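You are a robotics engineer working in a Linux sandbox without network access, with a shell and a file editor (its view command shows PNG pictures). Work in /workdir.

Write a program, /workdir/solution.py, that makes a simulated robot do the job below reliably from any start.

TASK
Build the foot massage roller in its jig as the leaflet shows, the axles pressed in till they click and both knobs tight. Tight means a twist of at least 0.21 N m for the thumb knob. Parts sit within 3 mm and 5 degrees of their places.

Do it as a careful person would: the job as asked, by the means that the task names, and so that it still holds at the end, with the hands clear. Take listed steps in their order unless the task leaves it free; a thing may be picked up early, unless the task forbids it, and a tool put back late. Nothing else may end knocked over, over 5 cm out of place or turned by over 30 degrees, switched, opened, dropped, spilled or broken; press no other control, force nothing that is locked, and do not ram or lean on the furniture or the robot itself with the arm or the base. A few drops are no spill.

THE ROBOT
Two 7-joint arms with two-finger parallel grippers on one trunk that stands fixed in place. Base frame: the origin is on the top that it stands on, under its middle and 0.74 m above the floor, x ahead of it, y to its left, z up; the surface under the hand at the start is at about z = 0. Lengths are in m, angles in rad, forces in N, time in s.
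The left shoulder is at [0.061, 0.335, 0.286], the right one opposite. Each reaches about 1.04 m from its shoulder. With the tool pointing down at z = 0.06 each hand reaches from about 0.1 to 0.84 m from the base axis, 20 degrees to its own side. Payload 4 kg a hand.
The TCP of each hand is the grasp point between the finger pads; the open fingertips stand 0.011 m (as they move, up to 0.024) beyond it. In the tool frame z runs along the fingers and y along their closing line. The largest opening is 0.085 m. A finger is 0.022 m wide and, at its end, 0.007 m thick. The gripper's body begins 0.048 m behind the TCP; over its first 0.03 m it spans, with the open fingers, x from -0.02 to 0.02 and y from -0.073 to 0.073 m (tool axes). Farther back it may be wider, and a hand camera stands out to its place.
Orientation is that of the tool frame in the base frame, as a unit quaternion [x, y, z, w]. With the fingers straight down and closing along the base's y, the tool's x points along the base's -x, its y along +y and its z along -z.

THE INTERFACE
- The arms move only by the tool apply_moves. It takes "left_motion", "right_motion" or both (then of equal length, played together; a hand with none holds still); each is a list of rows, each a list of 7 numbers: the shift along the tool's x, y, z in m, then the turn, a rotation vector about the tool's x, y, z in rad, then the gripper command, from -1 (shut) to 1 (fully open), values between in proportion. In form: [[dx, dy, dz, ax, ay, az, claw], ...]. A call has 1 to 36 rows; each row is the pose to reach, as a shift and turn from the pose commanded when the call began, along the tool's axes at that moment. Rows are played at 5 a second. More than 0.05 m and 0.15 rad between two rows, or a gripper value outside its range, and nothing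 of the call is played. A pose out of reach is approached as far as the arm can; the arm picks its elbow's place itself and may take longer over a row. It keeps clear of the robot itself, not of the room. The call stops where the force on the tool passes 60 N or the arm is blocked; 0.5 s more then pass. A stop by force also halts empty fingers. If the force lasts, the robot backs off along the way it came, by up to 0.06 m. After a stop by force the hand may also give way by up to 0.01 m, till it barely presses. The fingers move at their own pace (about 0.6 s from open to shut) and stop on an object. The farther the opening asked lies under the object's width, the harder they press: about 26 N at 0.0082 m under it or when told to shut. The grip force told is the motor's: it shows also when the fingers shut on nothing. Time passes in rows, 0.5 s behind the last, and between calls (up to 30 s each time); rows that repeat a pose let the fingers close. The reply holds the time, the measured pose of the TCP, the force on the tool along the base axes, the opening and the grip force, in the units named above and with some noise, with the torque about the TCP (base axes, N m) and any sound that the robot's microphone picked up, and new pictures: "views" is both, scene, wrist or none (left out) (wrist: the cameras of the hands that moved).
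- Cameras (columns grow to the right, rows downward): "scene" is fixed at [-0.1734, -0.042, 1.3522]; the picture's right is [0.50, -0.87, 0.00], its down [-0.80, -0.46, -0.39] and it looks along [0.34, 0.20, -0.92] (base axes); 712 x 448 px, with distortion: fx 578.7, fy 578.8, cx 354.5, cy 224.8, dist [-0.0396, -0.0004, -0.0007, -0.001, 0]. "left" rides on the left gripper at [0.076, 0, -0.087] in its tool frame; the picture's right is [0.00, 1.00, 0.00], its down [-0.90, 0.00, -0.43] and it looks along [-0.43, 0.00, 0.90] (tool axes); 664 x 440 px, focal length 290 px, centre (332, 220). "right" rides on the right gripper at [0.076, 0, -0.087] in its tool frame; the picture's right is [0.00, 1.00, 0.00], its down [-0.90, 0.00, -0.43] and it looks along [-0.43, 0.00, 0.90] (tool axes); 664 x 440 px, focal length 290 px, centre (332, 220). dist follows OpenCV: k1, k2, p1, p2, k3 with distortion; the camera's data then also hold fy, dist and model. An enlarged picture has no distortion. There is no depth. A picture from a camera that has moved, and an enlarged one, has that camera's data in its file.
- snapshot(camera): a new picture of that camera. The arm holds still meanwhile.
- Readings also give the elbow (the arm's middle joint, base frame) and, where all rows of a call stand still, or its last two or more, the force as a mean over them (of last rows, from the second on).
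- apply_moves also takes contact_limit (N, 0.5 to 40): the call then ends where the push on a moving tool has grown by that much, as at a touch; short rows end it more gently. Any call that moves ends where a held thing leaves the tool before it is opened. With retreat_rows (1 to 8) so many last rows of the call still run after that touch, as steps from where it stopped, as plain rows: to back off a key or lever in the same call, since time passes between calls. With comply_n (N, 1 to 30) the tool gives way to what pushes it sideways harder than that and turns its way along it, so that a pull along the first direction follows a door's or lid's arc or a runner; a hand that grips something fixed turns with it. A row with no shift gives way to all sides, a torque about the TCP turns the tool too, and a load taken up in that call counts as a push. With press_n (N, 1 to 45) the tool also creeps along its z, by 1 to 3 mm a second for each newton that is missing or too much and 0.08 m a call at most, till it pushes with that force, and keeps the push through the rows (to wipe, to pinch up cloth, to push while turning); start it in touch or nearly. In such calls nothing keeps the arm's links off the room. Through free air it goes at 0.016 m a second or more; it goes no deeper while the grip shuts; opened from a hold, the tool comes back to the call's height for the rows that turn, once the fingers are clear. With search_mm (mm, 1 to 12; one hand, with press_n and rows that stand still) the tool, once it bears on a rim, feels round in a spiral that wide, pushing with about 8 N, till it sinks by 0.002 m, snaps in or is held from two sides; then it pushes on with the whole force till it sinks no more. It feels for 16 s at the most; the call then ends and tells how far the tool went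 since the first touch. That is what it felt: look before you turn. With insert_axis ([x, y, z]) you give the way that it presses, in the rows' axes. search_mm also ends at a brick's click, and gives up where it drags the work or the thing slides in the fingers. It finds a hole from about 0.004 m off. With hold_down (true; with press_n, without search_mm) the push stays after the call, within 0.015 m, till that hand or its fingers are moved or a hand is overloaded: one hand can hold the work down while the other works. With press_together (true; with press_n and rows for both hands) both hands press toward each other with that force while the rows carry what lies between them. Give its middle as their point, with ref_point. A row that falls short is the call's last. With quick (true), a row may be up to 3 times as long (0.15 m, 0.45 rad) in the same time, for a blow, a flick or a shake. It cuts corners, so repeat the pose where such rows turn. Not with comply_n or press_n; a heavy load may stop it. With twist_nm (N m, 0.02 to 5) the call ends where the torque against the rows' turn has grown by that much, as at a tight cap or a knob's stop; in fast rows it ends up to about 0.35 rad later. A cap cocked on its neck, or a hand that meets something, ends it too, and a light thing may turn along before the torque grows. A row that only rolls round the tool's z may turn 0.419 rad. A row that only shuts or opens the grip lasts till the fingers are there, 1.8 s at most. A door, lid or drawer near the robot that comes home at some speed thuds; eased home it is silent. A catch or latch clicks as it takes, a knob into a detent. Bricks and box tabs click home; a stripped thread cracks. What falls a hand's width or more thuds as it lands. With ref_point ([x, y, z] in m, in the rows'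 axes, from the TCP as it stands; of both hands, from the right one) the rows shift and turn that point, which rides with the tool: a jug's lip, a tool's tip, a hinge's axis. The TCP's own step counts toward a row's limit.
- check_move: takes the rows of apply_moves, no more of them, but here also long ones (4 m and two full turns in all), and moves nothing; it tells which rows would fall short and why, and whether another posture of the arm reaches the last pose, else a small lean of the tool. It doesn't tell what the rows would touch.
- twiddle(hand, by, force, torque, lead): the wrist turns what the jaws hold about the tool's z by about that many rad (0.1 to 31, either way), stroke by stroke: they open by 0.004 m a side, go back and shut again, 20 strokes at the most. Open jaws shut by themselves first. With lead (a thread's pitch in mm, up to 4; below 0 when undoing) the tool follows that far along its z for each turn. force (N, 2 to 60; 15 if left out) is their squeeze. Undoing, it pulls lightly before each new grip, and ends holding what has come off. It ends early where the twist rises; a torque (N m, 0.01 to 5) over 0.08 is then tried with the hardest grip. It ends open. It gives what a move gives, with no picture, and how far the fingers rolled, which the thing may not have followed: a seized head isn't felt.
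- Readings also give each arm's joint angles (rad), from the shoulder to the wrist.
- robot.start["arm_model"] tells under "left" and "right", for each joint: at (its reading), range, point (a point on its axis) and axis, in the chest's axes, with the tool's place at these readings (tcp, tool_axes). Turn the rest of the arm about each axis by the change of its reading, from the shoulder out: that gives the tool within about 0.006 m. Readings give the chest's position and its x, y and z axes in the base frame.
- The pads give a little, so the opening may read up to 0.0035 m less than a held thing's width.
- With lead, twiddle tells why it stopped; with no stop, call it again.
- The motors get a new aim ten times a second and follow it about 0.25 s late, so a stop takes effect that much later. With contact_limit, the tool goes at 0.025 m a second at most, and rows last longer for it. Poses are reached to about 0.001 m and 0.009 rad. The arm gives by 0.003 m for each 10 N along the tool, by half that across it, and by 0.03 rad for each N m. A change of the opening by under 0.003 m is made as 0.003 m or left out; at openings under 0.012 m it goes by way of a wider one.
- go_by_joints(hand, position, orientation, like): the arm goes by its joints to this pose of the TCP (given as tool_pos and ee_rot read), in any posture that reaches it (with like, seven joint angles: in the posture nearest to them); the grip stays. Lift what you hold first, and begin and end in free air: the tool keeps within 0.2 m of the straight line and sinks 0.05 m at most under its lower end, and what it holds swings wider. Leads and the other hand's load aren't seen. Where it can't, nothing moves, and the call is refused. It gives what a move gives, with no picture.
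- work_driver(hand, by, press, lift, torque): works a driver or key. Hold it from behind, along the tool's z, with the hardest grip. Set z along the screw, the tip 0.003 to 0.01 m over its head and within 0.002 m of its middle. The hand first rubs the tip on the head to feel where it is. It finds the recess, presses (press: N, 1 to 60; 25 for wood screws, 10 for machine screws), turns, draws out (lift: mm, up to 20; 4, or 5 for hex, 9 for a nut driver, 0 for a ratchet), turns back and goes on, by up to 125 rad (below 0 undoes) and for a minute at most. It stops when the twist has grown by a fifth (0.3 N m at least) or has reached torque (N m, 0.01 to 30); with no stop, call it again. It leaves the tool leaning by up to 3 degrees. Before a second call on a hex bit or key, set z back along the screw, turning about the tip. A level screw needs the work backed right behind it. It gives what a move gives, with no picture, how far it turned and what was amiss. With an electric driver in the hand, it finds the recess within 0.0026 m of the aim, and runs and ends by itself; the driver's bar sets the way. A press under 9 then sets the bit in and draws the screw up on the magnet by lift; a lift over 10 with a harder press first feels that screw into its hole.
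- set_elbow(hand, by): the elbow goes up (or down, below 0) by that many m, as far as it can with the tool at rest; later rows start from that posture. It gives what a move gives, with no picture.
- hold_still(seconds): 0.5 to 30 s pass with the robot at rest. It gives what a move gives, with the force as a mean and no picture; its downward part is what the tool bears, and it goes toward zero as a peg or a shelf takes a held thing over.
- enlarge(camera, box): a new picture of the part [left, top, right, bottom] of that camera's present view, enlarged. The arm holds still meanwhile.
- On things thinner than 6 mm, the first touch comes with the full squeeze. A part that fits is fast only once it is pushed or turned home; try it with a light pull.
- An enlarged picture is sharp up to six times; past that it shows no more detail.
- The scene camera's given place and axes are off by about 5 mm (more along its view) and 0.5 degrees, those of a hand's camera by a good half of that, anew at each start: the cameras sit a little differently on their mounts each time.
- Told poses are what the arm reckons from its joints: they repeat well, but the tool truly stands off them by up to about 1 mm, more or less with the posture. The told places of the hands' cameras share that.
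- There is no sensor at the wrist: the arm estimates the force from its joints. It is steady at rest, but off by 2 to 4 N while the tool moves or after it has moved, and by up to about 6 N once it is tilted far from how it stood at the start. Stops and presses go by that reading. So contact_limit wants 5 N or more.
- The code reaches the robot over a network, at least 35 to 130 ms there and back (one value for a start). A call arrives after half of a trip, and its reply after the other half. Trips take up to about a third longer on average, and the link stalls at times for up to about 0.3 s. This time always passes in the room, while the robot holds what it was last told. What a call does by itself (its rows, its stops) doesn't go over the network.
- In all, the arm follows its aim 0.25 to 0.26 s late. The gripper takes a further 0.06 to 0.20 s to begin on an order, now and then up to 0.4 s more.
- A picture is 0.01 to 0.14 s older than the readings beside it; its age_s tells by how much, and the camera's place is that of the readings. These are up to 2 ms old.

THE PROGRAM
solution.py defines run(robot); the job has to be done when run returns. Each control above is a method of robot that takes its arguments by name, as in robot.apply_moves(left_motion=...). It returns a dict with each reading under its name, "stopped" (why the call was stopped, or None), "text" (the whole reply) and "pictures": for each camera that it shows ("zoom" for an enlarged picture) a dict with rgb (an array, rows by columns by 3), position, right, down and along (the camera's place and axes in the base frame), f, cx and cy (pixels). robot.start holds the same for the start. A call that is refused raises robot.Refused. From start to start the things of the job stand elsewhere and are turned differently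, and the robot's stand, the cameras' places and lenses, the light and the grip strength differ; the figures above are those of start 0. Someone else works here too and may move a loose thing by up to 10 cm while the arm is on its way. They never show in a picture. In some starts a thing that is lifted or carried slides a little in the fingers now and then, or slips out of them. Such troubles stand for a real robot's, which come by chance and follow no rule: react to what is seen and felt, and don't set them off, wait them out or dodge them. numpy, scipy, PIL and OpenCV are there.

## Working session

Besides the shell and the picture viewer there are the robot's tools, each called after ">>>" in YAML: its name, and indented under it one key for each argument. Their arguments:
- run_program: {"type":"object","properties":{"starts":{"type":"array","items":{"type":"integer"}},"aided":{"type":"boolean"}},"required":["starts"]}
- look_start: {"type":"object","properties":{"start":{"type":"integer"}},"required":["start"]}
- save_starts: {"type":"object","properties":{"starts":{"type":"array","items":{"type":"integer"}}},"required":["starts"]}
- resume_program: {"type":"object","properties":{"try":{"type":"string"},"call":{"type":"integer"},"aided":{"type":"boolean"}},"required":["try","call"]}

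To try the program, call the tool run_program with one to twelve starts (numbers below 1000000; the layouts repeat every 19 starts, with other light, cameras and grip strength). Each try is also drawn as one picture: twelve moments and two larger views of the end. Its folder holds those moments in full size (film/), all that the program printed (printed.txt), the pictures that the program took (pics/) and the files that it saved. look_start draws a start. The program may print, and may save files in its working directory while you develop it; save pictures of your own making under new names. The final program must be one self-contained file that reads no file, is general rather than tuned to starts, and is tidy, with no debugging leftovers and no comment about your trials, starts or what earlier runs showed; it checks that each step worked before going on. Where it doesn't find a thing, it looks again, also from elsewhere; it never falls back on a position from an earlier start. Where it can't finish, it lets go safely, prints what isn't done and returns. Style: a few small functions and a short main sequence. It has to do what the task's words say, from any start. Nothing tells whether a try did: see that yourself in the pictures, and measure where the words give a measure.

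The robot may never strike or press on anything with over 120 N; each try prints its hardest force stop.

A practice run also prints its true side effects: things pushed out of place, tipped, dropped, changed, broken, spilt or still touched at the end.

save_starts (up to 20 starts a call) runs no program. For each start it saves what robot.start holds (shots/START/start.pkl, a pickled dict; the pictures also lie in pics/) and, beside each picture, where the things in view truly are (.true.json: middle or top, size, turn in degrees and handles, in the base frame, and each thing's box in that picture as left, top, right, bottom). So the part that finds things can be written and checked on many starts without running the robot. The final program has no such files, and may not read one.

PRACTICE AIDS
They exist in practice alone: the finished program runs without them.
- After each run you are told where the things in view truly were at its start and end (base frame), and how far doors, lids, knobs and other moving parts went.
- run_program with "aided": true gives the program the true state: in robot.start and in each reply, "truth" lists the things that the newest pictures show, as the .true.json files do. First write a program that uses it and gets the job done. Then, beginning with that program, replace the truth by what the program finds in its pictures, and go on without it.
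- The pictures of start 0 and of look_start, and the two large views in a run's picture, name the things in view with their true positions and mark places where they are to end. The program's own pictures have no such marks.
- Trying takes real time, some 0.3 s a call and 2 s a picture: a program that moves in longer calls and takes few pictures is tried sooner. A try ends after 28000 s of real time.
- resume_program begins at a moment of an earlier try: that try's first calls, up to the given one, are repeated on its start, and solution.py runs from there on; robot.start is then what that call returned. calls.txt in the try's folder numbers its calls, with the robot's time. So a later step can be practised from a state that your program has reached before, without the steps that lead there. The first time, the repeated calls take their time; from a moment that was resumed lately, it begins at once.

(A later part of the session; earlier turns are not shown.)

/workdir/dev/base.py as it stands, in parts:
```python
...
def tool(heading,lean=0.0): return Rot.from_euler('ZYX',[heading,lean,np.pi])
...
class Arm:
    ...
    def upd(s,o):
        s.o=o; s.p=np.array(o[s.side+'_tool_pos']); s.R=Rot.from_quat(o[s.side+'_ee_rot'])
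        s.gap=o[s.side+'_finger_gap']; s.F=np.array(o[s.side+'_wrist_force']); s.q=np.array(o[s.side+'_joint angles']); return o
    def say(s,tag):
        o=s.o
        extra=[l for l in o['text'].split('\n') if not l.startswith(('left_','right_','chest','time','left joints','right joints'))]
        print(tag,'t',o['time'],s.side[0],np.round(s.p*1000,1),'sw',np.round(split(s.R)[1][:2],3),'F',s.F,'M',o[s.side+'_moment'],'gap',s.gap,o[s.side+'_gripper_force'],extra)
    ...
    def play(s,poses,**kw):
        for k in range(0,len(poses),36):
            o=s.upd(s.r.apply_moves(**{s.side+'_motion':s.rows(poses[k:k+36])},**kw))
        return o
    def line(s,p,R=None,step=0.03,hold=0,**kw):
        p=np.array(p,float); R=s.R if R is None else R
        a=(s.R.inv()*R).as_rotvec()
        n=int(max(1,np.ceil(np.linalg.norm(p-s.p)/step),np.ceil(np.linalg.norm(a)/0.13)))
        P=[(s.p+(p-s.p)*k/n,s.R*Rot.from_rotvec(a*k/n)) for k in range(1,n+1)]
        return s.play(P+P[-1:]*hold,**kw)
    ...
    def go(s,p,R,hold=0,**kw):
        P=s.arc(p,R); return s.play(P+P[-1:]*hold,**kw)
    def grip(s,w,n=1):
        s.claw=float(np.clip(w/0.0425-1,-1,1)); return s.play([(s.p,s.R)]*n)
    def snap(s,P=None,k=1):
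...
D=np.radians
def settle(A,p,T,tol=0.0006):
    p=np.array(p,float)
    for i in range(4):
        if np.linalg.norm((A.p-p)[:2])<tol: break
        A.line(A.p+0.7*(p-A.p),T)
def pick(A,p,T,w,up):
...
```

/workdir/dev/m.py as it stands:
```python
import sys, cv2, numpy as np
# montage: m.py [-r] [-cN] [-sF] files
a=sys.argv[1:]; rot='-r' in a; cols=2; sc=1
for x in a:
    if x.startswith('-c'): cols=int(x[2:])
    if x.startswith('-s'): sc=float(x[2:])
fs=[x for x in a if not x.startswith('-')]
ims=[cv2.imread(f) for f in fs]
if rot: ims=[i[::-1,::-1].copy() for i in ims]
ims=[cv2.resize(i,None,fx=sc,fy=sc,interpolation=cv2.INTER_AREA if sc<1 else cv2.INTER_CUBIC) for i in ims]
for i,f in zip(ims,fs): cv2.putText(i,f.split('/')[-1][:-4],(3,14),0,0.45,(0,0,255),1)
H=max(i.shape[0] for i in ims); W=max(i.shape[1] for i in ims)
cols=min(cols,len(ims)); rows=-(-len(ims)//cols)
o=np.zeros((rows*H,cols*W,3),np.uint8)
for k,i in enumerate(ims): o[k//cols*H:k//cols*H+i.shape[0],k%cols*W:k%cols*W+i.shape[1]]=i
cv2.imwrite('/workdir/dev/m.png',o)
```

```bash
cd /workdir; sed "s/ M [^g]*gap/ /; s/'name': 'roller axle', //g; s/'size': \[0.016, 0.016, 0.132\], //g; s/, 'box': [^}]*//g" runs/006_start16/printed.txt | cut -c1-330
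```

```text
axle 0
 at t 12.9 r [ 327.8 -212.1  124.6] sw [-0.001  0.001] F [ 0.6 -0.1  1.7]  0.0407 0.0 []
 grip t 14.2 r [ 327.8 -212.1  124.7] sw [-0.003 -0.   ] F [ 0.5 -0.6  0.9]  0.0099 24.9 []
 lift t 15.3 r [ 327.4 -212.2  150.4] sw [ 0.003 -0.003] F [ 1.1  0.5 -0.2]  0.0099 24.4 []
 up t 16.9 r [ 327.1 -212.5  290.2] sw [ 0.003 -0.003] F [ 1.1 -0.1  0.6]  0.0099 24.7 []
 over t 22.2 r [284.   34.2 139.7] sw [ 0. -0.] F [ 1.2 -0.4 -0.5]  0.0099 24.2 []
 pressed t 40.2 r [284.4  34.2 123.5] sw [ 0.006 -0.003] F [-3.1  0.   9.8]  0.0095 25.0 ['the right tool went since the first touch: [0.0004, -0.0002, -0.0025]']
 open t 42.3 r [284.   35.3 123.3] sw [-0.004 -0.001] F [ 0.3 -1.2  0.3]  0.0403 0.1 []
[{'centre': [0.284, 0.034, 0.086], 'yaw': -73.0, 'tilt': 0, 'foot_top_z': [0.02, 0.152]}, {'centre': [0.327, -0.277, 0.085], 'yaw': -90.0, 'tilt': 0, 'foot_top_z': [0.019, 0.151]}, {'centre': [0.327, -0.342, 0.085], 'yaw': -90.0, 'tilt': 0, 'foot_top_z': [0.019, 0.151]}]
axle 1
 at t 48.3 r [ 327.3 -276.7  124.9] sw [-0.006 -0.003] F [-1.  -1.5  0.7]  0.0403 0.1 []
 grip t 49.5 r [ 327.2 -276.8  125.1] sw [ 0.006 -0.003] F [ 0.6 -0.3  1.4]  0.0099 24.6 []
 lift t 50.7 r [ 327.8 -277.1  149.5] sw [-0.004 -0.001] F [-1.  -0.2 -0.2]  0.0099 26.0 []
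 up t 52.2 r [ 327.9 -277.   291.1] sw [-0.003  0.   ] F [-0.2 -1.1 -0.7]  0.0099 24.7 []
 over t 56.9 r [283.7 -12.3 139.3] sw [-0.004  0.001] F [-0.4  1.4 -0.2]  0.0099 24.7 []
 pressed t 74.9 r [284.1 -10.8 123.8] sw [-0.003 -0.   ] F [0.  1.3 8.2]  0.0095 24.8 ['the right tool went since the first touch: [0.0, 0.0006, -0.0024]']
 open t 76.7 r [284.  -11.  123.9] sw [-0.001  0.001] F [0.2 0.4 0. ]  0.0403 0.0 []
[{'centre': [0.284, 0.035, 0.086], 'yaw': -73.0, 'tilt': 0, 'foot_top_z': [0.02, 0.152]}, {'centre': [0.283, -0.011, 0.086], 'yaw': -73.0, 'tilt': 0, 'foot_top_z': [0.02, 0.152]}, {'centre': [0.327, -0.342, 0.085], 'yaw': -90.0, 'tilt': 0, 'foot_top_z': [0.019, 0.151]}]
axle 2
 at t 83.1 r [ 327.8 -342.4  125. ] sw [-0.006  0.003] F [ 1.4 -1.5  1.1]  0.0403 0.0 []
 grip t 84.3 r [ 327.7 -342.4  125. ] sw [-0.004  0.001] F [ 2.1 -0.5  0.4]  0.0099 24.7 []
 lift t 85.5 r [ 328.2 -341.5  150.3] sw [ 0.003 -0.   ] F [ 0.9 -0.2 -0.5]  0.0099 24.5 []
 up t 87.0 r [ 327.6 -342.4  289.9] sw [-0.001  0.004] F [-0.9  1.  -1.8]  0.0099 24.2 []
 over t 91.8 r [283.  -57.9 138.8] sw [0.    0.003] F [-0.7  0.7  0.8]  0.0099 24.4 []
 pressed t 109.8 r [283.6 -58.7 123.7] sw [0.006 0.003] F [-0.7  0.1  7.3]  0.0095 24.6 ['the right tool went since the first touch: [0.0003, -0.0008, -0.0025]']
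 open t 111.4 r [283.3 -58.8 123.8] sw [0.006 0.003] F [ 1.1 -1.5 -0.2]  0.0403 0.0 []
[{'centre': [0.283, 0.034, 0.086], 'yaw': -73.0, 'tilt': 0, 'foot_top_z': [0.02, 0.152]}, {'centre': [0.282, -0.012, 0.086], 'yaw': -73.0, 'tilt': 0, 'foot_top_z': [0.02, 0.152]}, {'centre': [0.282, -0.058, 0.086], 'yaw': -76.0, 'tilt': 0, 'foot_top_z': [0.02, 0.152]}]
pale studded [0.473 0.368 0.032]
 at t 122.3 l [472.7 367.8  43.6] sw [-0.004  0.001] F [-0.2  0.4  0.1]  0.0604 0.2 []
 grip t 124.8 l [472.6 366.8  43.4] sw [-0.004  0.001] F [-0.6  0.5 -0.3]  0.0357 25.3 []
 lift t 125.9 l [473.6 368.2  70.1] sw [-0.006 -0.   ] F [ 2.1  0.5 -1.6]  0.0357 25.3 []
 up t 127.7 l [472.3 367.2 219.9] sw [ 0.001 -0.001] F [1.6 1.8 1.6]  0.0357 24.8 []
 over t 134.2 l [283.1  34.  184.4] sw [-0.001 -0.001] F [-0.4  1.8  0.4]  0.0357 24.8 []
 down t 137.7 l [282.8  34.  112.5] sw [-0.003  0.   ] F [0.6 1.5 0.5]  0.0357 24.5 []
 open t 138.8 l [282.9  33.9 112.5] sw [-0.003  0.   ] F [0.6 1.4 0.8]  0.0509 0.0 []
[[0.148, 0.28, 0.018], [0.298, 0.243, 0.032], [0.331, 0.323, 0.032], [0.282, 0.035, 0.051]]
dark ribbed [0.489 0.29  0.027]
 at t 148.4 l [489.  290.3  39.2] sw [-0.003  0.   ] F [1.  0.1 0.6]  0.0608 0.2 []
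 grip t 150.1 l [489.2 290.4  39.1] sw [-0.004 -0.001] F [ 1.3 -0.1  1.4]  0.0361 24.4 []
 lift t 151.5 l [489.  289.1  64.2] sw [ 0.004 -0.004] F [ 2.3  1.7 -1.4]  0.0361 24.7 []
 up t 153.2 l [489.7 291.4 220.4] sw [-0.001  0.007] F [-0.5  1.1 -0.5]  0.0361 24.4 []
 over t 159.8 l [283.  -11.9 179.1] sw [-0.001  0.001] F [1.3 1.9 0.2]  0.0361 24.9 []
 down t 163.1 l [283.6 -11.6 111.3] sw [-0.     0.006] F [-0.4  0.9  0.3]  0.0361 24.1 []
 open t 164.3 l [283.6 -11.5 111. ] sw [0.    0.006] F [0.5 0.7 0.7]  0.0502 0.0 []
[[0.282, -0.012, 0.047], [0.226, 0.216, 0.027]]
pale studded [0.331 0.323 0.032]
 at t 174.0 l [331.4 323.3  43.3] sw [-0.001  0.004] F [ 0.6  0.7 -0.2]  0.06 0.0 []
 grip t 175.4 l [332.  323.1  43.8] sw [-0.001 -0.004] F [ 0.1  1.1 -0.2]  0.0 20.1 []
 lift t 176.6 l [331.  323.2  69. ] sw [0.001 0.004] F [1.4 1.3 0. ]  0.0 20.4 []
 up t 178.3 l [329.8 322.8 220.2] sw [ 0.003 -0.006] F [ 1.6  2.4 -0.3]  0.0 20.2 []
 over t 184.7 l [283.2 -57.8 183.3] sw [-0.003 -0.003] F [0.  0.4 1.1]  0.0 20.6 []
 down t 186.2 l [282.9 -59.5 175.5] sw [-0.006 -0.003] F [ 3.1  1.2 -1.2]  0.0 20.4 ['heard: snap', "stopped in row 1 (left hand): the force on the tool changed by as much as was asked; the commanded pose now lies on the row's line, as far along as the tool got"]
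 open t 187.3 l [282.9 -58.5 176.6] sw [-0.003 -0.006] F [ 1.5  2.1 -1.1]  0.0509 0.2 []
[[0.148, 0.28, 0.018], [0.298, 0.243, 0.032], [0.408, 0.328, 0.032], [0.282, 0.035, 0.051]]
dark studded [0.481 0.231 0.032]
 at t 196.7 l [481.1 230.7  44.7] sw [-0.006  0.   ] F [0.3 1.6 2.5]  0.0608 0.0 []
 grip t 198.4 l [481.  230.8  44.9] sw [-0.006 -0.003] F [0.4 1.6 2.3]  0.0346 24.3 []
 lift t 199.6 l [481.5 231.3  69.1] sw [0.004 0.004] F [ 0.8  0.8 -1.4]  0.0346 24.6 []
 up t 201.6 l [481.  231.4 220.9] sw [0.003 0.   ] F [0.2 2.  0.7]  0.0346 24.6 []
 over t 208.0 l [283.2  34.  183.8] sw [-0.001  0.004] F [1.5 2.2 0.3]  0.0346 24.3 []
 down t 211.5 l [283.4  33.5 112.4] sw [-0.001  0.004] F [ 2.   2.1 -0.9]  0.0346 24.3 []
 open t 212.5 l [283.4  33.4 112.4] sw [-0.001  0.004] F [ 1.9  2.  -0.7]  0.0505 0.1 []
[[0.282, 0.034, 0.087], [0.242, 0.164, 0.032]]
pale ribbed [0.372 0.239 0.027]
 at t 225.5 l [373.1 239.   39.5] sw [-0.003  0.   ] F [6.8 3.2 4.6]  0.0619 3.5 []
 grip t 227.2 l [369.9 239.4  40.4] sw [0.004 0.007] F [2.  2.1 8.5]  0.0338 23.9 []
 lift t 228.4 l [371.8 239.1  60.6] sw [0.001 0.007] F [ 1.8  0.3 -1.8]  0.0338 24.1 []
 up t 230.2 l [371.1 238.5 221.1] sw [ 0. -0.] F [ 0.8  0.6 -0.9]  0.0338 24.3 []
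 over t 237.3 l [283.3 -11.5 179.1] sw [ 0. -0.] F [1.4 2.  0.5]  0.0338 24.0 []
 down t 240.6 l [282.9 -12.2 112.3] sw [ 0. -0.] F [2.2 2.5 0.9]  0.0338 24.3 []
 open t 241.8 l [282.9 -12.2 112.2] sw [ 0. -0.] F [2.2 2.2 0.9]  0.0505 0.1 []
[[0.322, 0.164, 0.027], [0.282, -0.012, 0.073]]
                                                                                                                                                                                                                                                                                                                                          
```

```bash
cd /workdir; cat dev/base.py > solution.py; cat >> solution.py <<'E'
def run(robot):
    L=Arm(robot,'left'); R=Arm(robot,'right'); tr=robot.start['truth']
    get=lambda n:[np.array(t['centre']) for t in tr if t['name']==n]
    show=lambda n:print([(t['centre'],t['yaw'],t['tilt'],t['foot_top_z']) for t in A.o['truth'] if n in t['name']])
    pan=get('side panel')[0]; J=np.array([pan[0]-0.145+0.0005,pan[1],0.030])
    L.go([0.2,0.65,0.35],tool(D(90)))
    T=tool(D(90)); A=R
    tr=A.go([0.25,-0.2,0.3],T,views='both')['truth']
    for k,a in enumerate(sorted(get('roller axle'),key=lambda a:-a[1])[:2]):
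        print('axle',k)
        pick(A,[a[0]+0.0005,a[1],0.125],T,0.04,0.29)
        h=J+[0.011,0.046*(1-k),0.106]
        A.go([h[0],h[1],0.29],T); A.line(h+[0,0,0.003],T); settle(A,h+[0,0,0.003],T); A.say(' over')
        A.line(h+[0,0,-0.013],T,contact_limit=8); A.say(' in')
        A.play([(A.p,A.R)]*8,press_n=25); A.say(' pressed')
        A.grip(0.04); A.say(' open')
        A.line([h[0],h[1],0.22],T,views='wrist'); show('axle')
    for k,a in enumerate(sorted(get('spacer sleeve'),key=lambda a:-a[1])):
        print('sleeve',k)
        pick(A,[a[0]+0.0005,a[1],0.112],T,0.045,0.29)
        h=J+[-0.004,0.094*(1-2*k),0.098]
        A.go([h[0],h[1],0.29],T,views='wrist'); A.line(h+[0,0,0.139],T); settle(A,h+[0,0,0.139],T); A.say(' over')
        A.line(h+[0,0,-0.002],T,contact_limit=8); A.say(' in')
        A.grip(0.04); A.say(' open')
        A.line([h[0],h[1],0.22],T,views='wrist'); show('sleeve')
    pick(A,[pan[0]+0.001,pan[1],0.048],T,0.075,0.21)
    h=J+[0,0,0.11+0.022]
    A.go([h[0],h[1],0.21],T,views='wrist'); A.line(h+[0,0,0.029],T); settle(A,h+[0,0,0.029],T); A.say(' over')
    A.line(h+[0,0,-0.002],T,contact_limit=8); A.say(' in')
    A.grip(0.07); A.say(' open')
    A.line([h[0],h[1],0.22],T,views='wrist'); show('panel')
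    for k,a in enumerate(sorted(get('thumb knob'),key=lambda a:-a[1])):
        print('knob',k)
        pick(A,[a[0]+0.0005,a[1],a[2]+0.015],T,0.05,0.22)
        h=J+[-0.004,0.094*(1-2*k),0.136+0.026]
        A.go([h[0],h[1],0.22],T,views='wrist'); A.line(h+[0,0,0.003],T); settle(A,h+[0,0,0.003],T); A.say(' over')
        A.line(h+[0,0,-0.012],T,contact_limit=6,step=0.002,views='wrist'); A.say(' in'); show('knob')
        for i in range(3):
            A.upd(robot.twiddle(hand='right',by=20,lead=1.25,torque=0.3)); A.say(' tw')
            A.o=robot.snapshot(camera='right'); show('knob')
        A.grip(0.05); A.say(' open')
        A.line([h[0],h[1],0.22],A.R,views='wrist'); show('knob')
        break
    print(' '*3000)
E
```

```text
(no output)
```

>>> run_program:
  starts: [9]
  aided: true

```text
start 9: the program ran to its end; ended at 106 s after 65 calls; force stops 0; side effects: none; picture: runs/007_start9/film.png
truly, at the start (base frame, m): side panel middle [0.417, 0.188, 0.034], turned -90.0 degrees; dark studded roller middle [0.383, 0.552, 0.032], turned 104.0 degrees; pale studded roller middle [0.298, 0.498, 0.032], turned -89.0 degrees; dark ribbed roller middle [0.491, 0.454, 0.027], turned -59.0 degrees; pale ribbed roller middle [0.15, 0.348, 0.013], turned -153.0 degrees; pale ribbed roller middle [0.366, 0.475, 0.027], turned -64.0 degrees; dark ribbed roller middle [0.162, 0.453, 0.013], turned -121.0 degrees; pale studded roller middle [0.322, 0.568, 0.032], turned -90.0 degrees; dark studded roller middle [0.242, 0.364, 0.032], turned -90.0 degrees; pale studded roller middle [0.349, 0.418, 0.032], turned 176.0 degrees; spacer sleeve middle [0.412, -0.032, 0.069], turned -90.0 degrees; spacer sleeve middle [0.412, -0.112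, 0.069], turned -90.0 degrees; roller axle middle [0.327, -0.012, 0.085], turned -90.0 degrees; roller axle middle [0.327, -0.077, 0.085], turned -90.0 degrees; roller axle middle [0.327, -0.142, 0.085], turned -90.0 degrees; thumb knob middle [0.259, -0.124, 0.025], turned 11.0 degrees
truly, at the end (base frame, m): side panel middle [0.272, 0.188, 0.148], turned -90.0 degrees; pale studded roller middle [0.161, 0.516, 0.018], turned -36.0 degrees; dark studded roller middle [0.383, 0.552, 0.032], turned 104.0 degrees; pale studded roller middle [0.298, 0.498, 0.032], turned -89.0 degrees; dark ribbed roller middle [0.491, 0.454, 0.027], turned -59.0 degrees; pale ribbed roller middle [0.15, 0.348, 0.013], turned -153.0 degrees; pale ribbed roller middle [0.366, 0.475, 0.027], turned -64.0 degrees; dark ribbed roller middle [0.162, 0.453, 0.013], turned -121.0 degrees; pale studded roller middle [0.322, 0.568, 0.032], turned -90.0 degrees; dark studded roller middle [0.242, 0.364, 0.032], turned -90.0 degrees; pale studded roller middle [0.349, 0.418, 0.032], turned 176.0 degrees; spacer sleeve middle [0.269, 0.282, 0.085], turned -90.0 degrees; spacer sleeve middle [0.268, 0.093, 0.085], turned -90.0 degrees; roller axle middle [0.283, 0.234, 0.085], turned -90.0 degrees; roller axle middle [0.283, 0.188, 0.085], turned -90.0 degrees; roller axle middle [0.327, -0.142, 0.085], turned -90.0 degrees
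```

```bash
cd /workdir; sed "s/ M [^g]*gap/ /" runs/007_start9/printed.txt | grep -v "^ up\|^ at\|^ lift" | cut -c1-430
```

```text
axle 0
 grip t 13.4 r [327.2 -12.4 124.9] sw [0.006 0.003] F [ 1.5 -0.3 -1.4]  0.0099 26.1 []
 over t 20.1 r [284.  233.8 140.1] sw [-0.003 -0.003] F [-0.8 -2.9 -1. ]  0.0099 25.3 []
 in t 21.4 r [283.6 234.5 126.5] sw [ 0.001 -0.001] F [-1.2 -1.6  3. ]  0.0099 25.6 []
 pressed t 23.5 r [283.6 236.6 106.7] sw [ 0.013 -0.004] F [ 0.5 -3.2 15.7]  0.0099 25.8 ['heard: snap']
 open t 24.9 r [283.5 236.4 106.5] sw [ 0.013 -0.004] F [ 1.4 -2.4  0.1]  0.0409 0.1 []
[([0.283, 0.234, 0.085], -90.0, 0, [0.019, 0.151]), ([0.327, -0.077, 0.085], -90.0, 0, [0.019, 0.151]), ([0.327, -0.142, 0.085], -90.0, 0, [0.019, 0.151])]
axle 1
 grip t 32.1 r [327.6 -76.6 125. ] sw [ 0.007 -0.004] F [ 1.  -2.  -1.9]  0.0099 26.2 []
 over t 40.1 r [283.  188.3 138.8] sw [-0.006 -0.003] F [ 1.3 -1.6 -1.5]  0.0099 25.6 []
 in t 41.3 r [283.8 188.2 126.2] sw [ 0.    -0.003] F [ 0.8 -2.7  6.1]  0.0099 26.0 []
 pressed t 43.5 r [283.7 190.3 106.4] sw [ 0.008 -0.003] F [-2.4 -3.  12.9]  0.0099 25.9 ['heard: snap']
 open t 45.0 r [283.6 190.2 106.3] sw [ 0.008 -0.003] F [-0.1 -2.9 -1.6]  0.0409 0.0 []
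[([0.283, 0.234, 0.085], -90.0, 0, [0.019, 0.151]), ([0.283, 0.188, 0.085], -90.0, 0, [0.019, 0.151]), ([0.327, -0.142, 0.085], -90.0, 0, [0.019, 0.151])]
sleeve 0
 grip t 52.3 r [412.7 -32.4 112. ] sw [-0.001 -0.001] F [ 1.1 -2.4  0.5]  0.0201 25.7 []
 over t 59.0 r [268.8 281.5 267.4] sw [-0.001  0.001] F [ 0.6 -3.1 -1.6]  0.0201 26.4 []
 in t 65.2 r [268.6 282.  127.7] sw [ 0.001 -0.004] F [ 2.  -2.7  0.7]  0.0201 26.1 []
 open t 66.4 r [268.6 282.  125.8] sw [ 0.001 -0.004] F [-0.2 -2.8 -0.8]  0.04 0.2 []
[([0.269, 0.283, 0.085], -90.0, 0, [0.03, 0.14]), ([0.412, -0.112, 0.069], -90.0, 0, [0.014, 0.124])]
sleeve 1
 grip t 74.0 r [ 413.  -112.5  113. ] sw [-0.     0.003] F [ 0.6 -1.6  0. ]  0.0201 26.1 []
 over t 81.1 r [268.   93.8 267.4] sw [ 0.008 -0.003] F [ 2.3 -3.3  0. ]  0.0201 25.5 []
 in t 87.3 r [268.9  93.5 128.7] sw [-0.007  0.004] F [ 0.2 -4.6  3. ]  0.0201 25.9 []
 open t 88.7 r [268.8  93.4 128.7] sw [-0.007  0.004] F [ 0.8 -3.4 -3.4]  0.04 0.0 []
[([0.269, 0.282, 0.085], -90.0, 0, [0.03, 0.14]), ([0.268, 0.093, 0.085], -90.0, 0, [0.03, 0.14])]
 grip t 96.7 r [418.2 188.2  47.3] sw [ 0. -0.] F [ 1.1 -3.4 -1. ]  0.0521 25.5 []
 over t 101.5 r [272.7 188.5 190.8] sw [ 0.001 -0.001] F [-2.3 -1.2 -0.8]  0.0521 26.1 []
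 in t 103.3 r [272.6 188.5 161. ] sw [ 0.003 -0.   ] F [-1.6 -2.5  0.9]  0.0521 26.1 []
 open t 104.5 r [272.1 188.2 159.8] sw [0.    0.006] F [-1.9 -2.4 -1.1]  0.0704 0.0 []
[([0.272, 0.188, 0.148], -90.0, 0, [0.14, 0.156])]
                                                                                                                                                                                                                                                                                                                                                                                                                                              
```

```bash
cd /workdir; cat dev/base.py > solution.py; cat >> solution.py <<'E'
def run(robot):
    L=Arm(robot,'left'); R=Arm(robot,'right')
    show=lambda n:print([(t['centre'],t['yaw'],t['tilt'],t['foot_top_z']) for t in A.o['truth'] if n in t['name']])
    J=np.array([0.417-0.145+0.0005,0.188,0.030])
    T=tool(D(90)); A=R
    for k,a in enumerate([[0.259,-0.124,0.025]]):
        print('knob',k)
        pick(A,[a[0]+0.0005,a[1],a[2]+0.015],tool(D(135)),0.045,0.22)
        h=J+[-0.004,0.094*(1-2*k),0.136+0.026]
        A.go([h[0],h[1],0.22],T,views='wrist'); A.snap(A.p,3); A.line(h+[0,0,0.003],T); settle(A,h+[0,0,0.003],T); A.say(' over')
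        A.line(h+[0,0,-0.012],T,contact_limit=6,step=0.002,views='both'); A.say(' in'); show('knob')
        for i in range(4):
            A.upd(robot.twiddle(hand='right',by=20,lead=1.25,torque=0.3)); A.say(' tw')
            A.o=robot.snapshot(camera='scene'); show('knob'); A.snap(A.p,3)
        A.grip(0.05); A.say(' open')
        A.line([h[0],h[1],0.22],A.R,views='both'); show('knob')
    print(' '*3000)
E
```

```text
(no output)
```

>>> resume_program:
  try: "007_start9"
  call: 65
  aided: true

```text
start 9: the program ran to its end; ended at 319 s after 24 calls; force stops 0; side effects: none; picture: runs/008_start9/film.png
truly, at the start (base frame, m): side panel middle [0.417, 0.188, 0.034], turned -90.0 degrees; dark studded roller middle [0.383, 0.552, 0.032], turned 104.0 degrees; pale studded roller middle [0.298, 0.498, 0.032], turned -89.0 degrees; dark ribbed roller middle [0.491, 0.454, 0.027], turned -59.0 degrees; pale ribbed roller middle [0.15, 0.348, 0.013], turned -153.0 degrees; pale ribbed roller middle [0.366, 0.475, 0.027], turned -64.0 degrees; dark ribbed roller middle [0.162, 0.453, 0.013], turned -121.0 degrees; pale studded roller middle [0.322, 0.568, 0.032], turned -90.0 degrees; dark studded roller middle [0.242, 0.364, 0.032], turned -90.0 degrees; pale studded roller middle [0.349, 0.418, 0.032], turned 176.0 degrees; spacer sleeve middle [0.412, -0.032, 0.069], turned -90.0 degrees; spacer sleeve middle [0.412, -0.112, 0.069], turned -90.0 degrees; roller axle middle [0.327, -0.012, 0.085], turned -90.0 degrees; roller axle middle [0.327, -0.077, 0.085], turned -90.0 degrees; roller axle middle [0.327, -0.142, 0.085], turned -90.0 degrees; thumb knob middle [0.259, -0.124, 0.025], turned 11.0 degrees
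truly, at the end (base frame, m): side panel middle [0.273, 0.188, 0.148], turned -90.0 degrees; pale studded roller middle [0.161, 0.516, 0.018], turned -36.0 degrees; dark studded roller middle [0.383, 0.552, 0.032], turned 104.0 degrees; pale studded roller middle [0.298, 0.498, 0.032], turned -89.0 degrees; dark ribbed roller middle [0.491, 0.454, 0.027], turned -59.0 degrees; pale ribbed roller middle [0.15, 0.348, 0.013], turned -153.0 degrees; pale ribbed roller middle [0.366, 0.475, 0.027], turned -64.0 degrees; dark ribbed roller middle [0.162, 0.453, 0.013], turned -121.0 degrees; pale studded roller middle [0.322, 0.568, 0.032], turned -90.0 degrees; dark studded roller middle [0.242, 0.364, 0.032], turned -90.0 degrees; pale studded roller middle [0.349, 0.418, 0.032], turned 176.0 degrees; spacer sleeve middle [0.269, 0.282, 0.085], turned -90.0 degrees; spacer sleeve middle [0.268, 0.093, 0.085], turned -90.0 degrees; roller axle middle [0.283, 0.233, 0.085], turned -90.0 degrees; roller axle middle [0.284, 0.187, 0.085], turned -90.0 degrees; roller axle middle [0.327, -0.142, 0.085], turned -90.0 degrees
```

```bash
cd /workdir; ls runs; cat runs/008*/printed.txt | cut -c1-530; python3 dev/m.py -s0.6 -c3 runs/008*/pics/*zoom.png
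```

```text
002_start1
003_start0
004_start2
005_start9
006_start16
007_start9
008_start9
knob 0
 at t 110.8 r [ 259.4 -124.3   40.5] sw [-0.003 -0.001] F [-0.8 -2.7 -0.6] M [0.43, 0.02, 0.01] gap 0.0456 0.0 []
 grip t 112.3 r [ 259.3 -124.4   40.5] sw [-0.001 -0.002] F [ 0.5 -3.4 -0.7] M [0.61, 0.1, 0.02] gap 0.0291 25.6 []
 lift t 113.4 r [ 259.9 -124.1   65. ] sw [0.006 0.004] F [ 1.3 -1.8 -1.2] M [0.36, 0.07, -0.19] gap 0.0291 25.9 []
 up t 115.2 r [ 258.9 -123.4  220.8] sw [-0.002  0.001] F [ 0.4 -3.2  0.2] M [0.49, 0.12, -0.09] gap 0.0291 25.8 []
 over t 119.0 r [268.4 281.5 195.4] sw [-0.001 -0.001] F [ 1.3 -1.2  0. ] M [0.28, 0.12, -0.04] gap 0.0291 25.3 []
 in t 120.9 r [269.  281.9 190. ] sw [-0.001 -0.004] F [ 0.7 -3.9 -1.1] M [0.35, 0.02, -0.03] gap 0.0291 26.1 ["stopped in row 7 (right hand): the force on the tool changed by as much as was asked; the commanded pose now lies on the row's line, as far along as the tool got"]
[]
 tw t 183.5 r [269.1 282.5 188.2] sw [-0.013  0.003] F [ 2.3 -1.9 -1.8] M [0.28, 0.28, -0.02] gap 0.044 0.1 ['fingers rolled: 15.882', 'strokes: 6']
[([0.269, 0.282, 0.171], 147.0, 0, [0.16, 0.182])]
 tw t 255.8 r [269.1 281.7 186.7] sw [-0.006  0.01 ] F [ 1.  -2.3  0.2] M [0.37, 0.17, 0.03] gap 0.0418 0.1 ['fingers rolled: 15.708', 'strokes: 6']
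[([0.269, 0.282, 0.168], -33.0, 0, [0.157, 0.179])]
 tw t 304.8 r [269.4 281.9 185.7] sw [-0.012  0.016] F [ 1.1 -3.2 -0.3] M [0.49, 0.0, -0.1] gap 0.0418 0.0 ['fingers rolled: 6.51', 'strokes: 5', 'stopped: the twist at the wrist rose to the torque asked for']
[]
 tw t 316.5 r [269.4 282.  185.9] sw [-0.013  0.016] F [ 0.3 -2.3 -1.2] M [0.37, 0.07, -0.11] gap 0.0418 0.1 ['fingers rolled: 0.035', 'strokes: 2', 'stopped: the twist at the wrist rose to the torque asked for']
[]
 open t 317.6 r [269.5 282.  185.9] sw [-0.013  0.016] F [ 0.3 -2.3 -1.4] M [0.37, 0.07, -0.11] gap 0.0499 0.0 []
[]
                                                                                                                                                                                                                                                                                                                                                                                                                                                                                                                                                  
```

```bash
cd /workdir; mkdir -p src; cat > src/a_geom.py <<'E'
import itertools
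from dataclasses import dataclass, field

import cv2
import numpy as np
from scipy import ndimage
from scipy.optimize import least_squares
from scipy.spatial.transform import Rotation as Rot

UP = np.array([0.0, 0.0, 1.0])
norm = np.linalg.norm
BOARD_TOP, BASE_TOP, PANEL_REST = 0.014, 0.030, 0.042
AXLE_HOLES = np.array([[0.011, y, 0] for y in (0.046, 0, -0.046)])
ROD_HOLES = np.array([[-0.004, y, 0] for y in (0.094, -0.094)])
PANEL_HOLES = np.vstack([AXLE_HOLES, ROD_HOLES])
EYE = np.array([0.076, 0, -0.087])
WRIST = 0.31

def unit(v):
    return v / np.maximum(norm(v, axis=-1, keepdims=True), 1e-12)

def wrap(a):
    return (a + np.pi) % (2 * np.pi) - np.pi

def bearing(v):
    return np.arctan2(v[1], v[0])

def swing(a, b):
    c = np.cross(a, b)
    return Rot.from_rotvec(unit(c) * np.arctan2(norm(c), a @ b))

def tool(heading, lean=0.0):
    return Rot.from_euler("ZYX", [heading, lean, np.pi])

def at_height(p, z):
    return np.array([p[0], p[1], z])

def laid(pose, points, z):
    return Rot.from_euler("z", pose[2]).apply(points) + at_height(pose, z)

class View:
    def __init__(self, picture, mount):
        self.picture, self.rgb, self.f = picture, picture["rgb"], picture["f"]
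        axes = np.column_stack([picture[k] for k in ("right", "down", "along")])
        self.eye = picture["position"] + axes @ mount[:3]
        self.axes = axes @ Rot.from_rotvec(mount[3:]).as_matrix()
        self.middle = np.array([picture["cx"], picture["cy"]]) - 0.5

    def pixels(self, points):
        d = (points - self.eye) @ self.axes
        return d[..., :2] / np.maximum(d[..., 2:], 1e-3) * self.f + self.middle

    def rays(self, pixels):
        d = (pixels - self.middle) / self.f
        return d @ self.axes[:, :2].T + self.axes[:, 2]

    def on_level(self, pixels, z):
        d = self.rays(pixels)
        return self.eye + d * (z - self.eye[2]) / np.minimum(d[..., 2:], -1e-3)

    def shows(self, points, border=4):
        u = self.pixels(points)
        return np.all((u > border) & (u < np.array(self.rgb.shape[1::-1]) - 1 - border), axis=-1)

def dark_spots(view):
    red = cv2.GaussianBlur(view.rgb[..., 0].astype(np.float32), (0, 0), 0.6) + 1
    k = int(view.f * 0.02 / view.eye[2]) | 1
    around = cv2.morphologyEx(red, cv2.MORPH_CLOSE, cv2.getStructuringElement(cv2.MORPH_ELLIPSE, (k, k)))
    weight = np.clip((0.8 - red / around) / 0.4, 0, 1)
    labels, n = ndimage.label(ndimage.binary_dilation(weight > 0.5))
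    area = ndimage.sum(weight, labels, range(1, n + 1)) / k ** 2
    keep = 1 + np.flatnonzero((area > 0.06) & (area < 0.9))
    return np.array(ndimage.center_of_mass(weight, labels, keep)).reshape(-1, 2)[:, ::-1]

def hole_rows(view, z):
    """Poses of the rows of three axle holes at this height, each with its number of rod holes."""
    points = view.on_level(dark_spots(view), z)
    rows = []
    for a, b in zip(*np.nonzero(abs(norm(points[:, None] - points, axis=2) - 0.092) < 0.007)):
        yaw = bearing(points[a] - points[b]) - np.pi / 2
        pose = at_height((points[a] + points[b]) / 2 - laid([0, 0, yaw], AXLE_HOLES[1], 0), wrap(yaw))
        miss = norm(laid(pose, PANEL_HOLES, z)[:, None] - points, axis=2).min(1)
        if miss[1] < 0.002:
            rows.append((pose, np.sum(miss[3:] < 0.008)))
    return rows

class Hand:
    def __init__(self, robot, side):
        self.robot, self.side, self.sign = robot, side, 1 if side == "left" else -1
        self.shoulder = np.array([0.06, 0.33 * self.sign, 0.286])
        self.mount, self.width = np.zeros(6), 0.085
        self.read(robot.start)

    def read(self, reply):
        self.reply = reply
        self.pos = np.array(reply[self.side + "_tool_pos"])
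        self.rot = Rot.from_quat(reply[self.side + "_ee_rot"])
        self.gap = reply[self.side + "_finger_gap"]
        self.roll = -self.sign * reply[self.side + "_joint angles"][6]
        return reply

    def rows(self, poses):
        back, claw = self.rot.inv(), self.width / 0.0425 - 1
        return {self.side + "_motion": [np.r_[back.apply(p - self.pos), (back * r).as_rotvec(), claw].tolist() for p, r in poses]}

    def play(self, poses, **options):
        for k in range(0, len(poses), 36):
            if self.read(self.robot.apply_moves(**self.rows(poses[k:k + 36]), **options))["stopped"]:
                return False
        return True

    def polar(self, pos, rot, roll=0.0):
        lean = swing(-UP, rot.apply(UP))
        out = pos - self.shoulder
        near = bearing(out - WRIST * rot.apply(UP)) + roll
        heading = near + wrap(bearing((lean.inv() * rot).apply([1, 0, 0])) - near)
        return np.r_[bearing(out), norm(out[:2]), pos[2], heading, lean.as_rotvec()]

    def arc(self, start, end):
        a, b = self.polar(*start, self.roll), self.polar(*end)
        d = b - a
        n = 1 + int(max(norm(d[:3] * [max(a[1], b[1]), 1, 1]) / 0.045, (abs(d[3]) + norm(d[4:])) / 0.14))
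        return [(laid([*self.shoulder[:2], v[0]], [v[1], 0, 0], v[2]), Rot.from_rotvec(v[4:]) * tool(v[3]))
                for v in np.linspace(a, b, n + 1)[1:]]

    def look(self, point=None, span=None):
        if point is None:
            return View(self.robot.snapshot(camera=self.side)["pictures"][self.side], self.mount)
        first = self.robot.start
        wide = View(first["pictures"][self.side], self.mount)
        point = (Rot.from_quat(first[self.side + "_ee_rot"]) * self.rot.inv()).apply(point - self.pos) + first[self.side + "_tool_pos"]
        size = np.array(wide.rgb.shape[1::-1])
        half = size / 2 * np.clip(span * wide.f / ((point - wide.eye) @ wide.axes[:, 2]) / size[1], 1 / 6, 0.9)
        middle = np.clip(wide.pixels(point), half, size - half)
        box = [int(v) for v in (*(middle - half), *(middle + half))]
        return View(self.robot.enlarge(camera=self.side, box=box)["pictures"]["zoom"], self.mount)

    def viewpoint(self, eye, target):
        out = bearing(eye - self.shoulder)
        rot = tool(out + np.sign(self.roll) * np.clip((np.sign(self.roll) * (np.pi - out)) % (2 * np.pi), 0, 2.6))
        rot = swing(rot.apply([-0.2, 0, 0.98]), unit(target - eye)) * rot
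        return eye - rot.apply(EYE), rot

def fit_mount(hand, views, jig, panel):
    spots = [dark_spots(v) for v in views]

    def misses(x):
        holes = np.vstack([laid(x[6:9], AXLE_HOLES, BASE_TOP), laid(x[9:], PANEL_HOLES, PANEL_REST)])
        out = [x[:3] * 30, x[3:6] * 20]
        for view, seen in zip(views, spots):
            d = View(view.picture, x[:6]).pixels(holes)[:, None] - seen
            out.append(d[range(len(d)), norm(d, axis=2).argmin(1)].ravel())
        return np.concatenate(out)

    x = np.r_[hand.mount, jig, panel]
    for scale in (6, 2, 0.5):
        x = least_squares(misses, x, loss="cauchy", f_scale=scale, x_scale=0.003).x
    print(hand.side, np.round(x * 1000, 1).tolist(), np.round(np.percentile(abs(misses(x)[6:]), [50, 75, 90]), 2))
    return x
E
cat src/a_geom.py > solution.py; cat >> solution.py <<'E'
import pickle
def blobs(view):
    c=cv2.GaussianBlur(view.rgb.astype(np.float32),(0,0),1)+4
    m=(c[...,0]-c[...,1])/(c[...,0]+c[...,1])>0.05
    m=ndimage.binary_fill_holes(ndimage.binary_opening(m)); lab,n=ndimage.label(m); out=[]
    for i,s in enumerate(ndimage.find_objects(lab),1):
        mm=lab[s]==i; u=np.array(ndimage.center_of_mass(mm))[::-1]+[s[1].start,s[0].start]
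        p=view.on_level(u,0.025); a=mm.sum()*(((p-view.eye)@view.axes[:,2])/view.f)**2
        if 0.0004<a<0.004: out.append(p)
    return out
def run(robot):
    H=[Hand(robot,s) for s in ('right','left')]; R,L=H; rec=[]
    go=lambda h,p,r:h.play(h.arc((h.pos,h.rot),(np.array(p,float),r)))
    park=lambda h:go(h,[0.2,0.6*h.sign,0.36],tool(1.1*h.sign+h.roll))
    park(L)
    go(R,*R.viewpoint(np.array([0.25,0.1,0.42]),np.array([0.33,0.14,0])))
    v=R.look(); rec.append(('find',R.side,v.picture,None))
    a=hole_rows(v,BASE_TOP); b=hole_rows(v,PANEL_REST); print(a,b)
    jig=min([p for p,n in a if abs(p[2])<1.5 and n<2],key=lambda p:p[0]); panel=min([p for p,n in b if n==2],key=lambda p:p[0])
    X={}
    for h in H:
        mid=at_height((jig+panel)/2,0); views=[]; s=np.sign(h.roll)
        out=bearing(mid-h.shoulder); r=norm((mid-h.shoulder)[:2])
        for roll,z,side in ((2.4,0.23,0.0),(0.8,0.33,0.06),(-0.8,0.23,0.0),(-2.4,0.33,-0.06)):
            rot=tool(out+s*roll)
            p=laid([*h.shoulder[:2],out],[min(r,0.66 if z<0.3 else 0.6),side*s,0],z)
            go(h,p,rot); print(h.reply['stopped'],np.round(h.pos-p,3)); views.append(h.look()); rec.append(('cal',h.side,views[-1].picture,None))
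        x=fit_mount(h,views,jig,panel); h.mount=x[:6]; jig,panel=x[6:9],x[9:]; X[h.side]=x
        tgt=laid(jig,[0.04,0.29*h.sign,0],0.02); cands=[]
        for off in ([-0.04,-0.13],[0.12,0],[-0.08,0.13]):
            eye=tgt+[off[0],off[1]*h.sign,0.42]
            d=(eye-h.shoulder)[:2]; eye[:2]=h.shoulder[:2]+unit(d)*max(norm(d),0.2)
            p,rot=h.viewpoint(eye,tgt); go(h,p,rot); print(h.reply['stopped'],np.round(h.pos-p,3),h.reply[h.side+'_joint angles'])
            v=h.look(); rec.append(('wide',h.side,v.picture,None))
            todo=[p for p in blobs(v) if 0.12<(p[1]-jig[1])*h.sign<0.45 and p[0]<jig[0]+0.25]
            while todo:
                z=h.look(todo[0],0.13); rec.append(('zoom',h.side,z.picture,todo[0]))
                todo=[p for p in todo[1:] if not z.shows(p,100)]
        park(h)
    t=robot.snapshot(camera='scene')
    pickle.dump((X,rec,t['truth']),open('views.pkl','wb'))
    print(' '*3000)
E
```

```text
(no output)
```

>>> run_program:
  starts: [0,1,6,7]
  aided: true

```text
start 0: the program ran to its end; ended at 54 s after 70 calls; force stops 0; side effects: none; picture: runs/009_start0/film.png
truly, at the start (base frame, m): side panel middle [0.367, 0.188, 0.034], turned -90.0 degrees; pale studded roller middle [0.099, 0.514, 0.018], turned 3.0 degrees; dark studded roller middle [0.414, 0.567, 0.032], turned -93.0 degrees; dark ribbed roller middle [0.297, 0.428, 0.027], turned -42.0 degrees; pale ribbed roller middle [0.387, 0.515, 0.027], turned 100.0 degrees; dark ribbed roller middle [0.227, 0.442, 0.027], turned -114.0 degrees; pale studded roller middle [0.453, 0.5, 0.032], turned 146.0 degrees; dark studded roller middle [0.24, 0.378, 0.032], turned -102.0 degrees; pale studded roller middle [0.433, 0.412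, 0.032], turned -159.0 degrees; spacer sleeve middle [0.362, -0.032, 0.069], turned -90.0 degrees; spacer sleeve middle [0.362, -0.112, 0.069], turned -90.0 degrees; roller axle middle [0.277, -0.012, 0.085], turned -90.0 degrees; roller axle middle [0.277, -0.077, 0.085], turned -90.0 degrees; roller axle middle [0.277, -0.142, 0.085], turned -90.0 degrees; thumb knob middle [0.208, -0.017, 0.025], turned -143.0 degrees; thumb knob middle [0.237, -0.175, 0.025], turned 79.0 degrees
truly, at the end (base frame, m): side panel middle [0.367, 0.188, 0.034], turned -90.0 degrees; pale studded roller middle [0.099, 0.514, 0.018], turned 3.0 degrees; dark studded roller middle [0.414, 0.567, 0.032], turned -93.0 degrees; pale studded roller middle [0.159, 0.44, 0.032], turned -160.0 degrees; dark ribbed roller middle [0.297, 0.428, 0.027], turned -42.0 degrees; pale ribbed roller middle [0.136, 0.368, 0.02], turned 19.0 degrees; pale ribbed roller middle [0.387, 0.515, 0.027], turned 100.0 degrees; dark ribbed roller middle [0.227, 0.442, 0.027], turned -114.0 degrees; pale studded roller middle [0.453, 0.5, 0.032], turned 146.0 degrees; dark studded roller middle [0.24, 0.378, 0.032], turned -102.0 degrees; pale studded roller middle [0.433, 0.412, 0.032], turned -159.0 degrees; spacer sleeve middle [0.362, -0.032, 0.069], turned -90.0 degrees; spacer sleeve middle [0.362, -0.112, 0.069], turned -90.0 degrees; roller axle middle [0.277, -0.012, 0.085], turned -90.0 degrees; roller axle middle [0.277, -0.077, 0.085], turned -90.0 degrees; roller axle middle [0.277, -0.142, 0.085], turned -90.0 degrees

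start 1: the program ran to its end; ended at 54 s after 71 calls; force stops 0; side effects: none; picture: runs/009_start1/film.png
truly, at the start (base frame, m): side panel middle [0.417, 0.188, 0.034], turned -90.0 degrees; pale studded roller middle [0.159, 0.507, 0.018], turned 146.0 degrees; dark studded roller middle [0.489, 0.51, 0.032], turned 78.0 degrees; pale studded roller middle [0.181, 0.598, 0.024], turned -111.0 degrees; dark ribbed roller middle [0.352, 0.429, 0.027], turned -114.0 degrees; pale ribbed roller middle [0.265, 0.377, 0.027], turned 58.0 degrees; pale ribbed roller middle [0.454, 0.578, 0.027], turned 87.0 degrees; dark ribbed roller middle [0.232, 0.46, 0.027], turned 19.0 degrees; pale studded roller middle [0.376, 0.556, 0.032], turned -115.0 degrees; dark studded roller middle [0.158, 0.355, 0.017], turned -90.0 degrees; pale studded roller middle [0.474, 0.438, 0.032], turned 84.0 degrees; spacer sleeve middle [0.412, -0.032, 0.069], turned -90.0 degrees; spacer sleeve middle [0.412, -0.112, 0.069], turned -90.0 degrees; roller axle middle [0.327, -0.012, 0.085], turned -90.0 degrees; roller axle middle [0.327, -0.077, 0.085], turned -90.0 degrees; roller axle middle [0.327, -0.142, 0.085], turned -90.0 degrees
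truly, at the end (base frame, m): side panel middle [0.417, 0.188, 0.034], turned -90.0 degrees; pale studded roller middle [0.159, 0.507, 0.018], turned 146.0 degrees; dark studded roller middle [0.489, 0.51, 0.032], turned 78.0 degrees; pale studded roller middle [0.181, 0.598, 0.024], turned -111.0 degrees; dark ribbed roller middle [0.352, 0.429, 0.027], turned -114.0 degrees; pale ribbed roller middle [0.265, 0.377, 0.027], turned 58.0 degrees; pale ribbed roller middle [0.454, 0.578, 0.027], turned 87.0 degrees; dark ribbed roller middle [0.232, 0.46, 0.027], turned 19.0 degrees; pale studded roller middle [0.376, 0.556, 0.032], turned -115.0 degrees; dark studded roller middle [0.158, 0.355, 0.017], turned -90.0 degrees; pale studded roller middle [0.474, 0.438, 0.032], turned 84.0 degrees; spacer sleeve middle [0.412, -0.032, 0.069], turned -90.0 degrees; spacer sleeve middle [0.412, -0.112, 0.069], turned -90.0 degrees; roller axle middle [0.327, -0.012, 0.085], turned -90.0 degrees; roller axle middle [0.327, -0.077, 0.085], turned -90.0 degrees; roller axle middle [0.327, -0.142, 0.085], turned -90.0 degrees

start 6: the program ran to its end; ended at 55 s after 69 calls; force stops 0; side effects: none; picture: runs/009_start6/film.png
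truly, at the start (base frame, m): side panel middle [0.417, -0.012, 0.034], turned -90.0 degrees; pale studded roller middle [0.164, 0.238, 0.018], turned 115.0 degrees; dark studded roller middle [0.494, 0.214, 0.032], turned 44.0 degrees; pale studded roller middle [0.222, 0.314, 0.032], turned -132.0 degrees; dark ribbed roller middle [0.355, 0.323, 0.027], turned 114.0 degrees; pale ribbed roller middle [0.269, 0.151, 0.027], turned 159.0 degrees; pale ribbed roller middle [0.463, 0.299, 0.027], turned 18.0 degrees; dark ribbed roller middle [0.151, 0.347, 0.013], turned -29.0 degrees; pale studded roller middle [0.43, 0.36, 0.032], turned -167.0 degrees; dark studded roller middle [0.16, 0.2, 0.017], turned 96.0 degrees; pale studded roller middle [0.357, 0.384, 0.032], turned 96.0 degrees; spacer sleeve middle [0.412, -0.232, 0.069], turned -90.0 degrees; spacer sleeve middle [0.412, -0.312, 0.069], turned -90.0 degrees; roller axle middle [0.327, -0.212, 0.085], turned -90.0 degrees; roller axle middle [0.327, -0.277, 0.085], turned -90.0 degrees; roller axle middle [0.327, -0.342, 0.085], turned -90.0 degrees
truly, at the end (base frame, m): side panel middle [0.417, -0.012, 0.034], turned -90.0 degrees; pale studded roller middle [0.164, 0.238, 0.018], turned 115.0 degrees; dark studded roller middle [0.494, 0.214, 0.032], turned 44.0 degrees; pale studded roller middle [0.222, 0.314, 0.032], turned -132.0 degrees; dark ribbed roller middle [0.355, 0.323, 0.027], turned 114.0 degrees; pale ribbed roller middle [0.269, 0.151, 0.027], turned 159.0 degrees; pale ribbed roller middle [0.463, 0.299, 0.027], turned 18.0 degrees; dark ribbed roller middle [0.151, 0.347, 0.013], turned -29.0 degrees; pale studded roller middle [0.43, 0.36, 0.032], turned -167.0 degrees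; dark studded roller middle [0.16, 0.2, 0.017], turned 96.0 degrees; pale studded roller middle [0.357, 0.384, 0.032], turned 96.0 degrees; spacer sleeve middle [0.412, -0.232, 0.069], turned -90.0 degrees; spacer sleeve middle [0.412, -0.312, 0.069], turned -90.0 degrees; roller axle middle [0.327, -0.212, 0.085], turned -90.0 degrees; roller axle middle [0.327, -0.277, 0.085], turned -90.0 degrees; roller axle middle [0.327, -0.342, 0.085], turned -90.0 degrees

start 7: the program ran to its end; ended at 52 s after 68 calls; force stops 0; side effects: none; picture: runs/009_start7/film.png
truly, at the start (base frame, m): side panel middle [0.417, 0.188, 0.034], turned -90.0 degrees; pale studded roller middle [0.161, 0.523, 0.018], turned -121.0 degrees; dark studded roller middle [0.409, 0.57, 0.032], turned 90.0 degrees; pale studded roller middle [0.214, 0.414, 0.032], turned 163.0 degrees; dark ribbed roller middle [0.449, 0.424, 0.027], turned 60.0 degrees; pale ribbed roller middle [0.322, 0.364, 0.027], turned -90.0 degrees; pale ribbed roller middle [0.354, 0.574, 0.027], turned -65.0 degrees; dark ribbed roller middle [0.239, 0.598, 0.027], turned -173.0 degrees; pale studded roller middle [0.467, 0.508, 0.032], turned 39.0 degrees; dark studded roller middle [0.167, 0.351, 0.017], turned -92.0 degrees; pale studded roller middle [0.322, 0.432, 0.032], turned -90.0 degrees; spacer sleeve middle [0.412, -0.032, 0.069], turned -90.0 degrees; spacer sleeve middle [0.412, -0.112, 0.069], turned -90.0 degrees; roller axle middle [0.327, -0.012, 0.085], turned -90.0 degrees; roller axle middle [0.327, -0.077, 0.085], turned -90.0 degrees; roller axle middle [0.327, -0.142, 0.085], turned -90.0 degrees
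truly, at the end (base frame, m): side panel middle [0.417, 0.188, 0.034], turned -90.0 degrees; pale studded roller middle [0.161, 0.523, 0.018], turned -121.0 degrees; dark studded roller middle [0.409, 0.57, 0.032], turned 90.0 degrees; pale studded roller middle [0.214, 0.414, 0.032], turned 163.0 degrees; dark ribbed roller middle [0.449, 0.424, 0.027], turned 60.0 degrees; pale ribbed roller middle [0.322, 0.364, 0.027], turned -90.0 degrees; pale ribbed roller middle [0.354, 0.574, 0.027], turned -65.0 degrees; dark ribbed roller middle [0.239, 0.598, 0.027], turned -173.0 degrees; pale studded roller middle [0.467, 0.508, 0.032], turned 39.0 degrees; dark studded roller middle [0.167, 0.351, 0.017], turned -92.0 degrees; pale studded roller middle [0.322, 0.432, 0.032], turned -90.0 degrees; spacer sleeve middle [0.412, -0.032, 0.069], turned -90.0 degrees; spacer sleeve middle [0.412, -0.112, 0.069], turned -90.0 degrees; roller axle middle [0.327, -0.012, 0.085], turned -90.0 degrees; roller axle middle [0.327, -0.077, 0.085], turned -90.0 degrees; roller axle middle [0.327, -0.142, 0.085], turned -90.0 degrees
```

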